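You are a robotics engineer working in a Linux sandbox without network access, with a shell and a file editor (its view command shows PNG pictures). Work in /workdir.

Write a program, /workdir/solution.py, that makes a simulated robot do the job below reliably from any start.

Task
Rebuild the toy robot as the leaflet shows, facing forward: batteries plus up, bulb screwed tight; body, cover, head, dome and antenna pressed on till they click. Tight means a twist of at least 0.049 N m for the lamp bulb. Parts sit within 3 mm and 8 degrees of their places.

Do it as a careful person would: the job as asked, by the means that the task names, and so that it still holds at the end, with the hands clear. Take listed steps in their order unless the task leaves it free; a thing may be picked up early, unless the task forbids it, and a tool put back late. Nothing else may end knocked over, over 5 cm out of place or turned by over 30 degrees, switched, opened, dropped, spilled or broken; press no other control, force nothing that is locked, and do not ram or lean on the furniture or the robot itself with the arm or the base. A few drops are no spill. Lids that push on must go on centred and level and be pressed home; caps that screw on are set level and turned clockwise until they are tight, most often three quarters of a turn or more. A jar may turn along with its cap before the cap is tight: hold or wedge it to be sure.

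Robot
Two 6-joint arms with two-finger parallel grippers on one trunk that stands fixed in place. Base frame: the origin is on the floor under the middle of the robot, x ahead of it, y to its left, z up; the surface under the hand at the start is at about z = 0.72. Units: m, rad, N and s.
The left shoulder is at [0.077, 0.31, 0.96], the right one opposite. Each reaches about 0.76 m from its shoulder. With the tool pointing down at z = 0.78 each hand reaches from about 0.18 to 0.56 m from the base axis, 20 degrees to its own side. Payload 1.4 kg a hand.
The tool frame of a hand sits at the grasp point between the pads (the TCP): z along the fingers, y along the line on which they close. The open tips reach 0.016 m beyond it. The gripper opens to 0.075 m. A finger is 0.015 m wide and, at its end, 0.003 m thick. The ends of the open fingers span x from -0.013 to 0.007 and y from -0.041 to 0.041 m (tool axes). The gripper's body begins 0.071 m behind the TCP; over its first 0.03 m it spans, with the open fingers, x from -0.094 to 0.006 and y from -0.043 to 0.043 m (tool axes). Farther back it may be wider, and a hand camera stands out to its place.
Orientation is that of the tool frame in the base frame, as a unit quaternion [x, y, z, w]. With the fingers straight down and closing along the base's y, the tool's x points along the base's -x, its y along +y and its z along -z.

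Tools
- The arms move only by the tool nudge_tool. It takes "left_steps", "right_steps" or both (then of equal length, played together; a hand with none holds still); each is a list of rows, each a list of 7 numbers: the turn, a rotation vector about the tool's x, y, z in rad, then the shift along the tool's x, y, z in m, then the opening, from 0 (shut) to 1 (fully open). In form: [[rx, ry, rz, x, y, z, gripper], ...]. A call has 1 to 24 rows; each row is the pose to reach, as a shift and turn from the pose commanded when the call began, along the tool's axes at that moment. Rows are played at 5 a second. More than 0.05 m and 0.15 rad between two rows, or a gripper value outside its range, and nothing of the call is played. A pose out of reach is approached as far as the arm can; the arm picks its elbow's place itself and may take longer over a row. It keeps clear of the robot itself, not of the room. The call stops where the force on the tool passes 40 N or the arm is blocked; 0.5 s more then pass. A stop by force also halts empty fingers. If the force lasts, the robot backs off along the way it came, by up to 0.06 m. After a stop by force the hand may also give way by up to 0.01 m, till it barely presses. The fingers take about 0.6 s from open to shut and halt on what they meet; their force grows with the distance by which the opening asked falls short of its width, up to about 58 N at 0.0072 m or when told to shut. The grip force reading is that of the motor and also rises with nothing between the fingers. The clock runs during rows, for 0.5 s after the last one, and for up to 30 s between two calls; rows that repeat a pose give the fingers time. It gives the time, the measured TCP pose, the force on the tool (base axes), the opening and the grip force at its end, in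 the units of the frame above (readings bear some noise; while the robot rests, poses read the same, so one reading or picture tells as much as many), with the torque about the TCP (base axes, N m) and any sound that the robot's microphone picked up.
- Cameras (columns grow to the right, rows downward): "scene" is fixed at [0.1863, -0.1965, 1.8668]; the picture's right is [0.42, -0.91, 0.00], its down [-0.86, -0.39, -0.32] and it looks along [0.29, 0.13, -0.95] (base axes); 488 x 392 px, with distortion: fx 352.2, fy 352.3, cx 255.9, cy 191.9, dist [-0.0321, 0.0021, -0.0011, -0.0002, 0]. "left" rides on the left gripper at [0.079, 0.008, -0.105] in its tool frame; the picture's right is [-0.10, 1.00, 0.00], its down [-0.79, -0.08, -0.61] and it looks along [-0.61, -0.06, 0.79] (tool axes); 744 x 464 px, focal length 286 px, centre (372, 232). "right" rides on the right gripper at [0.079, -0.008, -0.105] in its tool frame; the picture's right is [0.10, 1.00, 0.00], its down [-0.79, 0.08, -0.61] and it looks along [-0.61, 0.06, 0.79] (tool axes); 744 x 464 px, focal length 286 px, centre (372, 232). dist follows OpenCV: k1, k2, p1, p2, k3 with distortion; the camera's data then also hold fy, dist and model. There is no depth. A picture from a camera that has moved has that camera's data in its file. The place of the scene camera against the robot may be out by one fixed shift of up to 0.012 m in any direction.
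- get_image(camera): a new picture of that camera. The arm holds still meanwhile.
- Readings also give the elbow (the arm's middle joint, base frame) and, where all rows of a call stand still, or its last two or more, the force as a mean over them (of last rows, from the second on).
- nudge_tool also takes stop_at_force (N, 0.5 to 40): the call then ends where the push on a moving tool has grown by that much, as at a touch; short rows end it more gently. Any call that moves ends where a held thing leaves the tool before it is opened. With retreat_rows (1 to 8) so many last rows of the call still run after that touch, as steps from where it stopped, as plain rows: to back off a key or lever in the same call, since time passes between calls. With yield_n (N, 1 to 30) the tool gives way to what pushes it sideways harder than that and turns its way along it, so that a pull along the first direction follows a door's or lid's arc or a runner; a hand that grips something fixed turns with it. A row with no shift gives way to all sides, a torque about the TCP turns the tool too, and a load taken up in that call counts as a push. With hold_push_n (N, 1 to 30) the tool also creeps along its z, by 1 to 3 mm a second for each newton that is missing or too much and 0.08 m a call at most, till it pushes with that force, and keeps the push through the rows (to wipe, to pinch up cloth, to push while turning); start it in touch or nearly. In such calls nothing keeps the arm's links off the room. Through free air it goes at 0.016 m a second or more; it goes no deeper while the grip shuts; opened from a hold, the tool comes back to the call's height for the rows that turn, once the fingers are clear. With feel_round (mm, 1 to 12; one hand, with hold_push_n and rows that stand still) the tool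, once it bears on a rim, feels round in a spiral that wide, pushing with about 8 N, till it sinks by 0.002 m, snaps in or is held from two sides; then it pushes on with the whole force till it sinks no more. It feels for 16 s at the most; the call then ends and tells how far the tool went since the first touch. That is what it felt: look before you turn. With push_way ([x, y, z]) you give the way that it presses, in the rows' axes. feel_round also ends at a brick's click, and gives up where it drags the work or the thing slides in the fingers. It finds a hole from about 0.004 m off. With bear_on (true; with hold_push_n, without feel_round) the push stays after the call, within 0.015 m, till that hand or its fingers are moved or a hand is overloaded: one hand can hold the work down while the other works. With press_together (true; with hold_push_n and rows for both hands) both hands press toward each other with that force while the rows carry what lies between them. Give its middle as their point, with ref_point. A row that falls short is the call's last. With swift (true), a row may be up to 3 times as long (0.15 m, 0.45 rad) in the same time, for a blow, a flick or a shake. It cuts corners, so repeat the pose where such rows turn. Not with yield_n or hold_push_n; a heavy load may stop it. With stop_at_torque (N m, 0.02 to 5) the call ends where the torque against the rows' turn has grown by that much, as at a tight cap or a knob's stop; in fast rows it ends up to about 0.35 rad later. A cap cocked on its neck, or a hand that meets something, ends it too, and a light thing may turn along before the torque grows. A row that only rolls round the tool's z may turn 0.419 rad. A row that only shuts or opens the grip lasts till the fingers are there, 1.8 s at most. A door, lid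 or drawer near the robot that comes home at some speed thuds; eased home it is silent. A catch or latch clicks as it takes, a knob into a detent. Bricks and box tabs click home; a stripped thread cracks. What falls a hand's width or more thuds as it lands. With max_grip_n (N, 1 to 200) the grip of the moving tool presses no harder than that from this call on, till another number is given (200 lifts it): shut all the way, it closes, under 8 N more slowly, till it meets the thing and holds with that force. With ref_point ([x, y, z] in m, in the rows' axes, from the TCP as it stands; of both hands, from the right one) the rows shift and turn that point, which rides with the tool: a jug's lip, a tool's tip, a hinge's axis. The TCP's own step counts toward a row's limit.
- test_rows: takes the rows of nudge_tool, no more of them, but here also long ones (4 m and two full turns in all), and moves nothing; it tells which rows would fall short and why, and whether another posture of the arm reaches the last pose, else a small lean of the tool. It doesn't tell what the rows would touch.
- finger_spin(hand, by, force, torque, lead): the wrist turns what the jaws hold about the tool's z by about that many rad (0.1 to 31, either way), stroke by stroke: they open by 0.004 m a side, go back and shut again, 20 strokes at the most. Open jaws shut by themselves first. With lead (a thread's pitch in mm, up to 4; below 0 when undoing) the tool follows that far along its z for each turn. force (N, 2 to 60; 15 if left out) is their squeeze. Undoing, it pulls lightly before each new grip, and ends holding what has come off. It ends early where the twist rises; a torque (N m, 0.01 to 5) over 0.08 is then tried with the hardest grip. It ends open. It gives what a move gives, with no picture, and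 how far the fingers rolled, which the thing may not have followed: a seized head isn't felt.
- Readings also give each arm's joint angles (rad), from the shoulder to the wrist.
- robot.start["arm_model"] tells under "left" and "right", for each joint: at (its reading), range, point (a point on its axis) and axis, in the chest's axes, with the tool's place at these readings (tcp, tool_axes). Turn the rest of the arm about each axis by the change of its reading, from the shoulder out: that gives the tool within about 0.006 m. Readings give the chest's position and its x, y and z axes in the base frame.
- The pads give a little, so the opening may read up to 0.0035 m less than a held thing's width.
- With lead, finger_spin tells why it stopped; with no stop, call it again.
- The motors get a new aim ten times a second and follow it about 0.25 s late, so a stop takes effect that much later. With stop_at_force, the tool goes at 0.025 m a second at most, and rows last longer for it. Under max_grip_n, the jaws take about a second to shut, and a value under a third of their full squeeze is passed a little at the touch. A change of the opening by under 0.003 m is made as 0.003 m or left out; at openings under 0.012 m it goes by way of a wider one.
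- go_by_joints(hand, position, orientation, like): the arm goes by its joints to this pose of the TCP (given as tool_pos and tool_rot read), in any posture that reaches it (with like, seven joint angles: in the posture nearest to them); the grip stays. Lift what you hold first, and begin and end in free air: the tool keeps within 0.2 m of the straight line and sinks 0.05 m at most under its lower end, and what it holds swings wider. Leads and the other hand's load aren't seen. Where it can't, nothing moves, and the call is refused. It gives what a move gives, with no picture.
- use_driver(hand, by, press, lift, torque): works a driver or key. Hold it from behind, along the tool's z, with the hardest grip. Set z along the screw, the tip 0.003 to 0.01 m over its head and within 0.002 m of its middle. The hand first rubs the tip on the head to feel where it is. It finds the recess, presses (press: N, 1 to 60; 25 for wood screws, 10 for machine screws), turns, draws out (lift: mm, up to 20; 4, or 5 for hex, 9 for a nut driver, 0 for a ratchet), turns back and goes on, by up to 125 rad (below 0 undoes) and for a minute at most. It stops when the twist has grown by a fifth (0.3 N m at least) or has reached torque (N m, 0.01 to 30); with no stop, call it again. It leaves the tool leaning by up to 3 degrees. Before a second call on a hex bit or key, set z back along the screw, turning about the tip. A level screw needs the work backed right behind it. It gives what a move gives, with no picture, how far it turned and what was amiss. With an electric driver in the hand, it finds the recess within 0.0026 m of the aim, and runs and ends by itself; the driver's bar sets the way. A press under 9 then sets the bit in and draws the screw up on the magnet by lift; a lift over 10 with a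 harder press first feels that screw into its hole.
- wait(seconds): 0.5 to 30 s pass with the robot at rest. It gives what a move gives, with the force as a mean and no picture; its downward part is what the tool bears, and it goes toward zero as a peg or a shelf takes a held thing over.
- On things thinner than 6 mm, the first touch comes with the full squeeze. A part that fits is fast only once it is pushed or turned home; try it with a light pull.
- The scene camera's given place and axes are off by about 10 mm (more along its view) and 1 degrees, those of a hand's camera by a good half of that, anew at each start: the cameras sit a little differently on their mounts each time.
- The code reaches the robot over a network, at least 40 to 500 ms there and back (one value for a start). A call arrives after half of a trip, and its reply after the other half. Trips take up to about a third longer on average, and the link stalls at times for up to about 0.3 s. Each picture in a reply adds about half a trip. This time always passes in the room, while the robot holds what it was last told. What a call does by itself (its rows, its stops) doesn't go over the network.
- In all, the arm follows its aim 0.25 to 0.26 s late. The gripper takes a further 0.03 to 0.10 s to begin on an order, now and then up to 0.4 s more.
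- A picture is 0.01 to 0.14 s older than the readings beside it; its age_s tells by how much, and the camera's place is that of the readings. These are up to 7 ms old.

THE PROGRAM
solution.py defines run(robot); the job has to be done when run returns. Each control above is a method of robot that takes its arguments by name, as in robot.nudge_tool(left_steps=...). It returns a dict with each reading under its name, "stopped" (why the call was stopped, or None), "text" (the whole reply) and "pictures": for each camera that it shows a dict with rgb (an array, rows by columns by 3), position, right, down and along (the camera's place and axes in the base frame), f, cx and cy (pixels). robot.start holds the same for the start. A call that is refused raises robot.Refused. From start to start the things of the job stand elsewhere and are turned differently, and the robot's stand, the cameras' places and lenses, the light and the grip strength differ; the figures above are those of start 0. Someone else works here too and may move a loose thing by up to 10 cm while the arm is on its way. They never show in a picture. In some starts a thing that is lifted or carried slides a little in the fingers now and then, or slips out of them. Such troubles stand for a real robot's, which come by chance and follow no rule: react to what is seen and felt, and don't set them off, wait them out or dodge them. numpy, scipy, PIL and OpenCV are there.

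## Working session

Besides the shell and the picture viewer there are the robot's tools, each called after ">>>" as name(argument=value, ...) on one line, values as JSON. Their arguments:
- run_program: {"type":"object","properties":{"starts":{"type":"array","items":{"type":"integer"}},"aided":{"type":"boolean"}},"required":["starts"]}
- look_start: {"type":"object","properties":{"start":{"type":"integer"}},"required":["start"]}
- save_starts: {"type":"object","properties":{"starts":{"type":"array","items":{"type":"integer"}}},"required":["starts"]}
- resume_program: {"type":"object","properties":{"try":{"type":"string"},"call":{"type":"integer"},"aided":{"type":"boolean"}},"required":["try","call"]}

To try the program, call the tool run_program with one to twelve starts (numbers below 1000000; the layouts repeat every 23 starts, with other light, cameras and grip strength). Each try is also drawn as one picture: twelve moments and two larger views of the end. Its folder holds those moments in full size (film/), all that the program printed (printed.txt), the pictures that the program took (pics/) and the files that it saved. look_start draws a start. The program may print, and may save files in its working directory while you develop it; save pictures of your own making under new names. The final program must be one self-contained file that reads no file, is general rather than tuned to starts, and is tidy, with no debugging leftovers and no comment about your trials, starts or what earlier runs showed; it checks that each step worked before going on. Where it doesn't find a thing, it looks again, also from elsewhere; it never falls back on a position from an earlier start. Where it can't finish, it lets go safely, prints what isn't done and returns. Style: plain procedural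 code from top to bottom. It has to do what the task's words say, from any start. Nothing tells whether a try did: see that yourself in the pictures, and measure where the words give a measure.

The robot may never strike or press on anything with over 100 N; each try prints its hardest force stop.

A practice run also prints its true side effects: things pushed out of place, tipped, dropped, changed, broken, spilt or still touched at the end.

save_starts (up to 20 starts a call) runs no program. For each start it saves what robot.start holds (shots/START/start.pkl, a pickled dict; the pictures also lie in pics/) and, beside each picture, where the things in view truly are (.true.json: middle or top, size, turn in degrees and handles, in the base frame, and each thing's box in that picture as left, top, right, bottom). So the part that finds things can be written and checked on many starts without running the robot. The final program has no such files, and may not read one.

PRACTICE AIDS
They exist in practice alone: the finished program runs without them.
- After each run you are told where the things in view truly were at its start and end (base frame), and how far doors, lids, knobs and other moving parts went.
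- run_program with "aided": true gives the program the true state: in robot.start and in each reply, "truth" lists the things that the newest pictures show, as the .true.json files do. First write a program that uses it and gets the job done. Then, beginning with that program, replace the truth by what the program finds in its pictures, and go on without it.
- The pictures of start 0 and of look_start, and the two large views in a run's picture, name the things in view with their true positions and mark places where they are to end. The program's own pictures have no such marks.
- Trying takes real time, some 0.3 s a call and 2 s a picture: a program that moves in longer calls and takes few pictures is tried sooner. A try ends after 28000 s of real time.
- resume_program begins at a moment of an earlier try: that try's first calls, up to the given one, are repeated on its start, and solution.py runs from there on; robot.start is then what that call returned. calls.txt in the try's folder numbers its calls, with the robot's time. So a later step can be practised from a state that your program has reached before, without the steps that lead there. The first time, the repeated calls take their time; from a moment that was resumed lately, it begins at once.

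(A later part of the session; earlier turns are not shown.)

```bash
cd /workdir; export OMP_NUM_THREADS=1 OPENBLAS_NUM_THREADS=1; grep -E "way_out|shove:|PRINT|plan:|push_along|take_hold:" runs/028_start89/log.txt | cut -c1-170 | head -70; sed -n 12,30p runs/028_start89/log.txt | cut -c1-170
```

```text
[194 349s] plan: None
[194 349s]  way_out: body -> body left w-7 way [-0.39  0.92  0.  ] travel 50 cost 0.3
[216 401s]   push_along: [-0.1 1.3 -0.4 -4.0 1.8 -5.2] F[0.1, -0.3, -0.2]
[223 415s]  shove: est [670, 119, 756] y-89 t73 true [674, 111, 756] y-90 t73
[226 418s] plan: None
[226 418s]  way_out: body -> body left w-7 way [-0.01  1.    0.  ] travel 46 cost 0.4
[239 448s]   push_along: [-0.1 0.4 -0.3 -0.8 0.7 -0.4] F[-1.3, 0.3, -1.8]
[246 462s]  shove: est [677, 158, 755] y-90 t75 true [682, 152, 755] y-91 t75
[249 465s] plan: None
[249 465s]  way_out: body -> body left w-7 way [-0. -1.  0.] travel 46 cost 0.0
[262 491s]   push_along: [0.3 0.3 0.2 -1.0 0.8 -4.4] F[3.9, -1.2, -0.2]
[268 500s]  shove: est [690, 124, 754] y-75 t76 true [694, 117, 755] y-76 t76
[271 502s] plan: None
[271 502s]  way_out: body -> body left w-7 way [ 0.26 -0.97  0.  ] travel 26 cost 0.0
[279 519s]   push_along: [0.5 0.0 0.0 0.2 0.6 -1.6] F[8.5, -0.9, -0.6]
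[285 528s]  shove: est [695, 105, 746] y-66 t91 true [699, 99, 746] y-67 t90
[288 530s] plan: None
[288 530s]  way_out: body -> body left w-7 way [ 0.41 -0.91  0.  ] travel 26 cost 0.4
[296 549s]   push_along: [0.3 0.3 0.1 -2.4 0.1 -3.0] F[-4.0, 1.2, -0.3]
[302 558s]  shove: est [709, 91, 746] y-53 t90 true [711, 84, 746] y-54 t90
[305 560s] plan: None
[305 560s]  way_out: body -> body left w-7 way [0.8 0.6 0. ] travel 27 cost 0.3
[314 583s]   push_along: [-0.0 0.7 -0.2 0.8 3.2 -4.3] F[4.9, -3.3, -1.5]
[320 591s]  shove: est [716, 95, 746] y-42 t90 true [719, 89, 746] y-43 t90
[323 594s] plan: None
[323 594s]  way_out: body -> body left w-7 way [0.67 0.74 0.  ] travel 26 cost 0.3
[332 614s]   push_along: [0.1 0.6 -0.0 -0.4 -0.4 -3.6] F[0.9, -1.1, 0.1]
[338 623s]  shove: est [725, 105, 746] y-30 t90 true [727, 98, 746] y-31 t90
[341 626s] plan: body cost 6.2 left w70 lean 52>38 last False to [0.36 0.18 0.76] pad [-8. 21. 35.]
[377 710s] PRINT Trouble: the fingers did not get round the body.
[381 718s] plan: body cost 7.4 left w70 lean 52>38 last False to [0.36 0.18 0.76] pad [-8. 21. 35.]
[395 754s] take_hold: width 69.6/70.0 force 40.0 off [0.0 0.4 -0.1 1.2 -0.0 1.3]
[397 757s] plan: body cost 4.1 left w70 lean 53>37 last False to [0.36 0.18 0.76] pad [-9. 23. 35.]
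[410 787s] plan: body cost 1.2 left w53 lean 45>45 last True to [ 0.32 -0.04  0.8 ] pad [-31.   0.  37.]
[418 803s] take_hold: width 52.8/52.6 force 39.4 off [-0.0 -0.2 0.0 -0.3 -0.0 1.7]
[420 806s] plan: body cost 0.6 left w53 lean 45>45 last True to [ 0.32 -0.04  0.8 ] pad [-31.  -0.  39.]
[194 349s]  shove body est [662, 89, 759] y-67 t75 true [667, 84, 759] y-68 t76
[195 349s]   TEXT test_rows every row is in reach
[199 364s]   TEXT test_rows left hand would fall short: row 17, 18, 19, 20 (row 17: joint 6 at its end (1 is at the shoulder); short by 0.007 m and 2.862 rad; another pos
[202 374s]   look: l body=0.78 tray=0.93
[203 379s]    glide: [-0.0 0.3 0.1 -0.7 -0.0 -2.0] F[-3.6, 1.7, 0.0]
[205 384s]   bring 3 [0.1 0.2 -0.5 38.5 -25.9 -42.3] > [-0.2 0.1 0.1 -0.1 -0.3 -1.3]
[216 401s]   push_along: [-0.1 1.3 -0.4 -4.0 1.8 -5.2] F[0.1, -0.3, -0.2]
[217 403s]   glide: [0.3 0.1 0.0 0.3 -0.2 -2.1] F[0.4, 0.7, 0.2]
[218 406s]   glide: [0.0 0.4 -0.1 -1.3 1.1 -0.5] F[-0.4, 0.2, -0.6]
[219 406s]   adopt: body q0.76 rivals 0 est [670, 120, 757] y-89 t73 true [674, 111, 756] y-90 t73
[219 406s]   look: l body=0.29
[219 406s]   inspect body
[220 406s]    TEXT test_rows every row is in reach
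[222 415s]    aim_camera: left dist 0.186 tilt 40
[223 415s]    look: l body=0.84
[223 415s]   inspect: body True doubt 3.1 rivals 0 est [670, 119, 756] y-89 t73 true [674, 111, 756] y-90 t73
[223 415s]  shove: est [670, 119, 756] y-89 t73 true [674, 111, 756] y-90 t73
[223 415s] make_way: True
[223 415s] locate 
```

```bash
cd /workdir; wc -l src/*; cat src/h_plan.py
```

```text
   175 src/a_geometry.py
   188 src/b_shapes.py
   202 src/c_vision.py
   189 src/d_world.py
   149 src/e_room.py
   205 src/f_motion.py
   446 src/g_sight.py
   287 src/h_plan.py
   482 src/i_skills.py
   221 src/j_run.py
  2544 total


# ---------------------------------------------------------------- Choosing grips, and stops on the table to change them

Z = 2
WORK = shift([0.32, -0.04, TABLE]) @ turn(2, -135 * DEG)  # where both hands reach the toy
STEPS = [  # the leaflet: a kind of part, what it goes on, its place there (mm) and its turn (degrees)
    ('base', 'room', (0, 0, 0), 0), ('leg', 'base', (20, 0, 30), 0), ('leg', 'base', (-20, 0, 30), 0), ('body', 'base', (0, 0, 80), 0),
    ('battery', 'body', (18, 5.3, 32.5), 0), ('battery', 'body', (-18, 5.3, 32.5), 0), ('panel', 'body', (0, -20.6, 22.5), 0),
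    ('cover', 'body', (0, 0, 70), 0), ('arm', 'cover', (51.1, 0, -44), 0), ('arm', 'cover', (-51.1, 0, -44), 180),
    ('head', 'cover', (0, 0, 20), 0), ('bulb', 'head', (0, 0, 32), 0), ('dome', 'head', (0, 0, 40), 0), ('antenna', 'dome', (0, 0, 31), 0)]
HEADINGS = {STEPS[9]: -165 * DEG, STEPS[10]: -90 * DEG}  # the toy is turned to bring its far shoulder in reach, and then to face the robot
ENTRY = dict(base=0, leg=64, body=14, battery=37.5, panel=47.5, cover=5, arm=16, head=10, bulb=8, dome=3, antenna=8)  # mm over the seat: first touch
IN = dict(leg=61.5, body=12.3, battery=35.2, panel=45.2, cover=3.4, arm=13.9, head=8.8, bulb=5.8, dome=2.4, antenna=6.2)  # and: its foot is in
LET_GO = dict(leg=(0, 12, 24, 36), battery=(0, 8, 16), panel=(0, 8, 16))  # mm over the seat, for parts that slide home by themselves
CLICKS = ('body', 'cover', 'head', 'dome', 'antenna')
PRESSED_HELD = ('cover', 'head', 'antenna')  # the others are let go and then pressed on top
GRIPS = dict(  # the axis along which the jaws close, the width, a cost, and points for the pads' middle (mm)
    base=[(X, 48, 0, [(0, 0, 76)]), (X, 8, 0.7, [(20, 0, 76), (-20, 0, 76)]), (Y, 8, 1.5, [(20, 0, 76), (-20, 0, 76)])],
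    leg=[(X, 26, 0, [(0, 0, 25), (0, 0, 37)]), (Y, 30, 0, [(0, 0, 25), (0, 0, 37)]), (Z, 50, 0.5, [(0, 0, 25)])],
    body=[(Y, 52.6, 0, [(x, 0, z) for x in (-30, 30) for z in (35, 52)]), (Z, 70, 0.5, [(0, 8, 35)]),
          (Z, 70, 0.8, [(x, 16, 35) for x in (-19, 0, 19)])],
    battery=[(X, 14.2, 0, [(0, 0, 38)]), (X, 14.2, 0.2, [(0, 0, 26)])],
    panel=[(Y, 4, 0, [(0, 0, 52)]), (X, 49.6, 0.6, [(0, 0, 50), (0, 0, 32)]), (X, 49.6, 2, [(0, -3, 46), (0, 3, 46)])],
    cover=[(Y, 52.4, 0, [(0, 0, 12)]), (X, 12, 0.6, [(0, 0, 25)]), (Y, 12, 0.6, [(0, 0, 25)]), (Y, 24, 2, [(-51, 0, 12), (51, 0, 12)])],
    arm=[(Y, 18, 0, [(9, 0, 70), (21, 0, 70)]), (X, 40, 0.4, [(11, 0, 70)]), (Y, 15, 0.6, [(22.3, 0, 50)])],
    head=[(Y, 44, 0, [(0, 0, 22)]), (X, 56, 0.5, [(0, 0, 21.7)])],
    bulb=[(X, 14.6, 0, [(0, 0, 18)]), (Z, 29, 1, [(0, 0, 14.5)])],
    dome=[(X, 39.6, 0, [(0, 0, 14)]), (X, 13.6, 0.3, [(0, 0, 35)])],
    antenna=[(X, 11.6, 0, [(0, 0, 13.5)]), (X, 3.6, 1, [(0, 0, 28)]), (Z, 48, 2, [(0, 0, 24)])],
    rack=[(X, 22, 0, [(x, 65, z) for x in (-75, 30) for z in (60, 75)])])
PADS = [(-1, 2, 0), (-1, 9, 0.2), (-1, 11.5, 0.5), (3, 12, 0.8), (-4.5, 12, 0.8)]  # where that point lies on the pads (x, z), and a cost
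SLIM = ('leg', 'battery', 'panel', 'cover', 'arm', 'bulb', 'antenna')  # kinds that may be held at the very tips
RESTS = dict(  # the ways in which a kind may be put down
    base=[UP], leg=[UP, (X, 90), (Y, 90)], body=WAYS['body'], battery=WAYS['battery'], panel=[(X, 90), (X, -90)], cover=WAYS['cover'],
    arm=[(X, 90), (X, -90)], head=WAYS['head'], bulb=[(X, 90)], dome=[UP, (X, 90)], antenna=[(X, 90)])
SPOTS = [(0.33, 0.13), (0.33, -0.21), (0.33, 0.21), (0.32, -0.33), (0.41, 0.2), (0.40, -0.27), (0.33, -0.44), (0.41, 0.08), (0.48, -0.07),
         (0.3, 0.17), (0.3, -0.26), (0.3, 0.24), (0.3, -0.39), (0.48, -0.02), (0.3, -0.5)]
LIFT, PICK = 0.03, 2.5


def seat_of(step):
    """A step's place in the frame of what it goes on."""
    kind, _, place, angle = step
    return WORK if kind == 'base' else shift(np.multiply(place, MM)) @ turn(2, angle * DEG)


def hover_of(kind, share=1.0):
    """Where a part waits, in the frame of its seat, with this share of the usual room."""
    return shift([0.008 * share * (kind == 'arm'), 0, ENTRY[kind] * MM + share * dict(dome=0.03, base=0.02, cover=0.02).get(kind, 0.012)])


def symmetries(kind):
    """The turns that leave a thing the same."""
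    if kind == 'leg':
        return np.array([rise(0.025) @ turn(0, a) @ turn(2, b) @ rise(-0.025) for a in (0, np.pi) for b in (0, np.pi)])
    return turn(2, np.arange(0, 360, 15 if kind in ROUND else 360) * DEG)


def opening_for(width):
    return min(width + 7 * MM, 75 * MM)


@functools.cache
def grips_of(kind):
    """The poses of the tool on a thing, in its frame, and their widths and costs."""
    grips = []
    for axis, width, cost, points in GRIPS[kind]:
        closing = [turn(2, -np.pi / 2), np.eye(4), turn(0, np.pi / 2)][axis]
        for point, flip, (x, z, more) in itertools.product(points, (0, np.pi), PADS[:5 if kind in SLIM else 2]):
            tools = shift(np.multiply(point, MM)) @ closing @ turn(1, np.arange(48) * 7.5 * DEG) @ turn(2, flip) @ shift([-x * MM, 0, -z * MM])
            gaps = [gap_to(model_of(kind), np.eye(4), placed(tools @ rise(-back), gripper_balls(round(opening))))
                    for back, opening in zip((0, 0.012, 0.025, 0.04), [width + 3] + [opening_for(width * MM) / MM] * 3)]
            grips += [(T, width * MM, cost + more) for T in tools[np.min(gaps, 0) > 0.3 * MM]]
    return [np.array(column) for column in zip(*grips)]


def from_above(tools):
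    """Which poses of the tool keep its body and camera over the table, and do not point up."""
    heights = tools[..., 2, :] @ np.array([[0.088, 0, -0.116, 1], [-0.084, 0, -0.06, 1]]).T - [0.025, 0.009]
    return (heights.min(-1) > TABLE) & (tools[..., 2, 2] < np.sin(6 * DEG))


def costs_at(name, places, grips, widths, moves):
    """For each place (a set of equal poses of the thing), hand and grip: the cost of holding it there, and the best of the poses.

    The hand must be free to draw back, and to make the given moves in the room's frame.
    """
    cost = np.full(places.shape[:2] + (2, len(grips)), np.inf, np.float32)
    backs, held = back_of(kind_of(name), grips), frames[name]['on'] in SIDE
    least_room, least_gap = (0.02, -1.5 * MM) if held else (0.05, 1 * MM)
    for k, poses in enumerate(places):
        tools = poses[:, None] @ grips
        index, tools = np.argwhere(from_above(tools)), tools[from_above(tools)]
        lean = np.arccos(np.clip(-tools[:, 2, 2], -1, 1))
        for h, hand in enumerate(SIDE):
            some = np.flatnonzero(leeway(backward(hand, tools)) > -0.02)
            stages = np.stack([tools[some], tools[some] @ rise(-backs[index[some, 1]])] + [move @ tools[some] for move in moves], 1)
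            q = joints_for(hand, stages)
            room = (leeway(q) + [0, 0.1 if held else 0.035, *[0.035] * len(moves)]).min(1)
            shunned = sum((travel_of(q[:, 0], failed) < 0.07 for other, failed in now['failed'] if other == hand), np.zeros(len(q)))
            for width in np.unique(widths[index[some[room > least_room], 1]]):
                few = np.flatnonzero((room > least_room) & (widths[index[some, 1]] == width))
                balls = gripper_balls(round(opening_for(width) / MM))
                gap = gap_to_room(np.concatenate([placed(stages[few, 0], balls), arm_balls(hand, q[few, 0])], 1), [name])
                few, gap = few[gap > least_gap], gap[gap > least_gap]
                if len(few):
                    later = np.concatenate([placed(stages[few, 1:], balls[::2]), arm_balls(hand, q[few, 1:])], 2)
                    gap = np.minimum(gap, gap_to_room(later, [name]).min(1) - 1 * MM)
                    pose_index, grip_index = index[some[few]].T
                    cost[k, pose_index, h, grip_index] = np.where(gap > least_gap, 2 * (gap < 1 * MM), np.inf) + 0.6 * (lean[some[few]] / (45 * DEG)) ** 2 \
                        + 1.5 * ramp(gap, 7 * MM, 1 * MM) ** 2 + ramp(room[few], 0.25, 0.05) ** 2 + shunned[few] ** 2
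    return cost.min(1), cost.argmin(1)


def rests_for(name, most):
    """Sets of equal poses in which a thing could be put down on the free part of the table. A panel on its face is tipped over backward."""
    kind, places, reach = kind_of(name), [], np.hypot(*np.ptp(shape(name)['corners'], axis=0)[[0, 2]]) / 2
    balls = np.array([[(x, y, TABLE + 0.008, reach)] for x, y in SPOTS])
    about = [(other, where(other)) for other in known() if other != name] + [('base', WORK), ('shop', now.get('shop', rise(2.0)))]
    gaps = np.min([gap_to(shape(other), T, balls) for other, T in about], 0)
    ways = [(X, 90), (X, -12)] if kind == 'panel' and where(name)[2, 1] > 0.7 else RESTS[kind]
    for k, way in itertools.product(np.argsort(-gaps, kind='stable')[:min(most, np.sum(gaps > 0.01))], ways):
        equal = symmetries(kind) if way == UP or kind not in ROUND else np.array([np.eye(4)] * 23 + [turn(2, np.pi)])
        places += [shift([*SPOTS[k], TABLE]) @ heading @ lying(kind, way) @ equal for heading in headings(kind, way, 22.5)]
    return np.array(places)


def carried(name):
    """A thing and, if it is a foam, all that lies or leans on it."""
    return [other for other in riding('room') if other == name or (name in FOAMS and np.any(
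        np.all(np.abs(placed(inv(where(name)) @ where(other), thing_balls(other))[:, :2]) < [0.094, 0.089], 1)))]


def shortfall(name, useful):
    """About how far (m) a thing is from having one of the useful grips, given for each hand, in reach and clear of everything."""
    (grips, widths, _), equal, least = grips_of(kind_of(name)), symmetries(kind_of(name))[::3], 1.0
    for (h, hand), width in itertools.product(enumerate(SIDE), np.unique(widths)):
        tools = ((where(name) @ equal)[:, None] @ grips[useful[h] & (widths == width)]).reshape(-1, 4, 4)
        tools = tools[from_above(tools)]
        lacks = 0.1 * np.maximum(0.1 - leeway(joints_for(hand, tools)), 0)
        best = np.argsort(lacks)[:400:2]
        if len(best) and lacks[best[0]] < least:
            balls = placed(tools[best], gripper_balls(round(opening_for(width) / MM)))
            grounded = np.min(balls[..., 2] - balls[..., 3], -1) < TABLE + 2 * MM
            least = min(least, np.min(lacks[best] + grounded + 6 * np.maximum(2 * MM - gap_to_room(balls, [name]), 0)))
    return least


def grip_cost(name, onward=0, others=(), move=np.eye(4)):
    """How hard a thing is to take and bring on as it lies, or would be if it or others were moved so. Over 20, it cannot be taken."""
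    (grips, widths, extra), before = grips_of(kind_of(name)), beliefs()
    for other in others:
        frames[other]['pose'] = move @ frames[other]['pose']
    cost = costs_at(name, (where(name) @ symmetries(kind_of(name)))[None], grips, widths, [rise(LIFT)])[0][0]
    cost = np.min(cost + extra + onward)
    cost = cost if cost < np.inf else 25 + 400 * shortfall(name, np.zeros((2, len(grips))) + onward < np.inf)
    go_back_to(*before)
    return cost


def easiest(name, grips, width, moves, extra=0):
    """The cost, the hand and the grip, of those given, that suit a thing best where it stands."""
    cost = costs_at(name, where(name)[None, None], grips, np.full(len(grips), width), moves)[0][0] + extra
    h, g = np.unravel_index(cost.argmin(), cost.shape)
    return cost[h, g], list(SIDE)[h], grips[g]


def slide_of(name, point, way, length):
    """The move that a thing on the table makes when it is pushed at a point. It turns only till the fingers slide along it."""
    middle = middle_of(name)
    lever = np.cross(point - middle, way)[2]
    angle = np.clip(length * lever / ((0.68 * shape(name)['radius']) ** 2 + lever ** 2), -15 * DEG, 15 * DEG)
    return shift(middle + (length - angle * lever) * way) @ turn(2, angle) @ shift(-middle)


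def handles_of(name):
    """Where a thing can be pushed low down or hooked over an edge with shut fingers, or pulled by a post.

    Each comes with the point, the way, how far, poses for the tool, and the grip's width.
    """
    corners, fingers = apply(where(name), shape(name)['corners']), gripper_balls(0)
    low = TABLE + 0.007 if name in FOAMS else max(TABLE + 0.007, 0.6 * corners[:, 2].min() + 0.4 * corners[:, 2].max())
    ring = np.c_[cv2.boxPoints(cv2.minAreaRect(np.float32(corners[:, :2] / MM))) * MM, np.zeros(4)]
    tools = (turn(2, np.arange(12) * 30 * DEG)[:, None, None] @ turn(1, np.pi - np.array([0, 20, 35, 48, 60]) * DEG)[:, None]
             @ turn(2, np.arange(4) * 90 * DEG) @ shift(-TIPS_END)).reshape(-1, 4, 4)
    shares, lengths = ([0.35, 0.5, 0.65], [0.022]) if name in FOAMS else ([0.14, 0.5, 0.86], [0.02, 0.04])
    for a, b in zip(ring, np.roll(ring, 1, 0)):
        way = unit(ring.mean(0) - (a + b) / 2)
        edge = corners[(corners - a) @ way < 0.02, 2].max()
        handles = [(share, low, 0.012, length) for share in shares for length in lengths]
        handles += [(share, edge - 0.011, 0.028, 0.045) for share in (0.3, 0.5, 0.7) if name in ('body', 'head') and way[0] < -0.3]
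        for share, height, off, length in handles:
            point = a + share * (b - a) + [0, 0, height]
            starts = shift(point - off * way) @ tools
            before, after = (gap_to(shape(name), where(name), placed(shift(ahead * way) @ starts, fingers)) for ahead in (0, 0.02))
            yield point, way, length, inv(where(name)) @ starts[(before > 4 * MM) & ((after < 0) | (height == low))], -7 * MM
    for x, angle in itertools.product((-0.075, 0.03), (-50, 0, 50)) if name == 'rack' else []:
        grips, widths, _ = grips_of(name)
        yield apply(where(name), np.array([x, 0.065, 0.07])), -turn(2, angle * DEG)[:3, 0], 0.035, grips[grips[:, 0, 3] * x > 0], widths[0]


def shoves_of(name):
    """The shoves that a thing on the table allows. Other loose parts may be pushed along, at a cost."""
    balls = placed(where(name), thing_balls(name))
    neighbours = [other for other in known() if other not in carried(name) and name not in carried(other)]
    for point, way, length, grips, width in [] if is_sunk(name) else handles_of(name):
        move = slide_of(name, point, way, length)
        met = [other for other in neighbours
               if gap_to(shape(other), where(other), placed(move, balls)) < min(gap_to(shape(other), where(other), balls), 0.004) - 0.003]
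        strays = np.linalg.norm(apply(move, middle_of(name)) - frames[name].get('origin', middle_of(name))) > 0.037
        if len(grips) and not any(other in FOAMS or 'step' in frames[other] for other in met) and not (name in FOAMS and strays):
            cost, hand, grip = easiest(name, grips, width, [shift(way * (length + 0.008))])
            travel = length + max(gap_to(shape(name), np.eye(4), placed(grip, gripper_balls(0))), 0)
            if cost < np.inf:
                yield dict(cost=0.4 * cost + 4 * len(met), hand=hand, grip=grip, width=width, way=way, travel=travel, move=move, met=met)


def shove_cost(cost_if, name, shove):
    """What a shove costs and leaves to do. It may well fall short, and not turn the thing as it should."""
    poor = shift(0.65 * (apply(shove['move'], middle_of(name)) - middle_of(name)))
    return shove['cost'] + 0.7 * cost_if(carried(name), shove['move']) + 0.3 * cost_if(carried(name), poor)


def way_out(name, step):
    """The best way to a thing that is hard to grip: another part to set aside, or a thing and a shove for it. None if nothing helps."""
    near = [other for other in riding('room') if other != name and 'step' not in frames[other]
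            and np.linalg.norm(middle_of(other) - middle_of(name)) < 0.13 + shape(other)['radius']]
    kind, (grips, widths, extra) = kind_of(name), grips_of(kind_of(name))
    from_under = (np.abs((where(name) @ grips)[:, 2, 1]) > 0.7) & (kind not in ROUND)
    cost_if = functools.partial(grip_cost, name, onward_costs(name, step, grips, widths, extra, np.inf)[0] + np.where(from_under, np.inf, 0))
    better, ways = cost_if() - 0.5, []
    for other in near:
        gone = cost_if([other], rise(1.0))
        if other in FOAMS and (gone < better or name in carried(other)):
            ways += [(shove_cost(cost_if, other, shove), (other, shove)) for shove in shoves_of(other)]
        elif gone < better and RESTS[kind_of(other)]:
            ways += [(gone + 0.4 * grip_cost(other), (other, None))]
    ways = [way for way in ways if way[0] < better] + [(better + 12 * (better > 20), None)]
    ways += [(shove_cost(cost_if, name, shove) + 1, (name, shove)) for shove in shoves_of(name)]
    return min(ways, key=lambda way: way[0])[1]


def onward_costs(name, step, grips, widths, extra, start):
    """For each hand and grip: the cost of the rest of the way, the pose in which to leave the thing next, and whether that is over its seat."""
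    kind, direct, targets = kind_of(name), np.full((2, len(grips)), np.inf), np.zeros((2, len(grips), 4, 4))
    for height in np.multiply(LET_GO.get(kind, [0]), MM) if step else []:
        seat = where(step[1]) @ seat_of(step)
        places = seat @ rise(height) @ symmetries(kind)
        hover = seat @ hover_of(kind, 0.45 if frames[name]['on'] in SIDE else 1) @ rise(-height) @ inv(seat)
        cost, best = (a[0] for a in costs_at(name, places[None], grips, widths, [hover]))
        cost = cost + 20 * height + 1.2 * (kind in PRESSED_HELD) * ((places[best] @ grips)[..., 2, 2] > -np.cos(32 * DEG))
        targets[cost < direct], direct = places[best][cost < direct], np.minimum(cost, direct)
    value, places = direct, rests_for(name, 5) if (start + direct).min() > PICK + 2 else []
    if len(places):
        cost, best = costs_at(name, places, grips, widths, [rise(LIFT)])
        onward = np.zeros(len(places))
        for _ in range(4 if step else 0):
            onward = PICK + (cost + extra + value).min((1, 2))
            value = np.minimum(value, (cost + onward[:, None, None]).min(0))
        via = cost + onward[:, None, None]
        value, stop = np.minimum(direct, via.min(0)), via.argmin(0)
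        targets[value < direct] = places[stop, np.take_along_axis(best, stop[None], 0)[0]][value < direct]
    return value, targets, value == direct


def plan(name, step):
    """The next move toward a step's seat (with no step: out of the way), or None if there is none.

    It gives the cost, the hand, the grip and its width, and the pose in which to leave the thing: either on the table or over its seat.
    """
    kind, holder = kind_of(name), frames[name]['on']
    grips, widths, extra = grips_of(kind)
    if holder in SIDE:
        grips, widths, extra = np.r_[grips, [inv(frames[name]['pose'])]], np.r_[widths, frames[name]['width']], np.r_[extra, np.inf]
        start, turned = np.full((2, len(grips)), np.inf), np.zeros((2, len(grips)), int)
        start[list(SIDE).index(holder), -1] = 0
    else:
        start, turned = (a[0] for a in costs_at(name, (where(name) @ symmetries(kind))[None], grips, widths, [rise(LIFT)]))
        start = start + extra
    if start.min() == np.inf:
        return None
    value, targets, last = onward_costs(name, step, grips, widths, extra, start)
    h, g = np.unravel_index(np.argmin(start + value), start.shape)
    if start[h, g] + value[h, g] < np.inf:
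        return dict(cost=start[h, g] + value[h, g], hand=list(SIDE)[h], grip=grips[g], width=widths[g], turn=symmetries(kind)[turned[h, g]],
                    target=targets[h, g], last=last[h, g])
```

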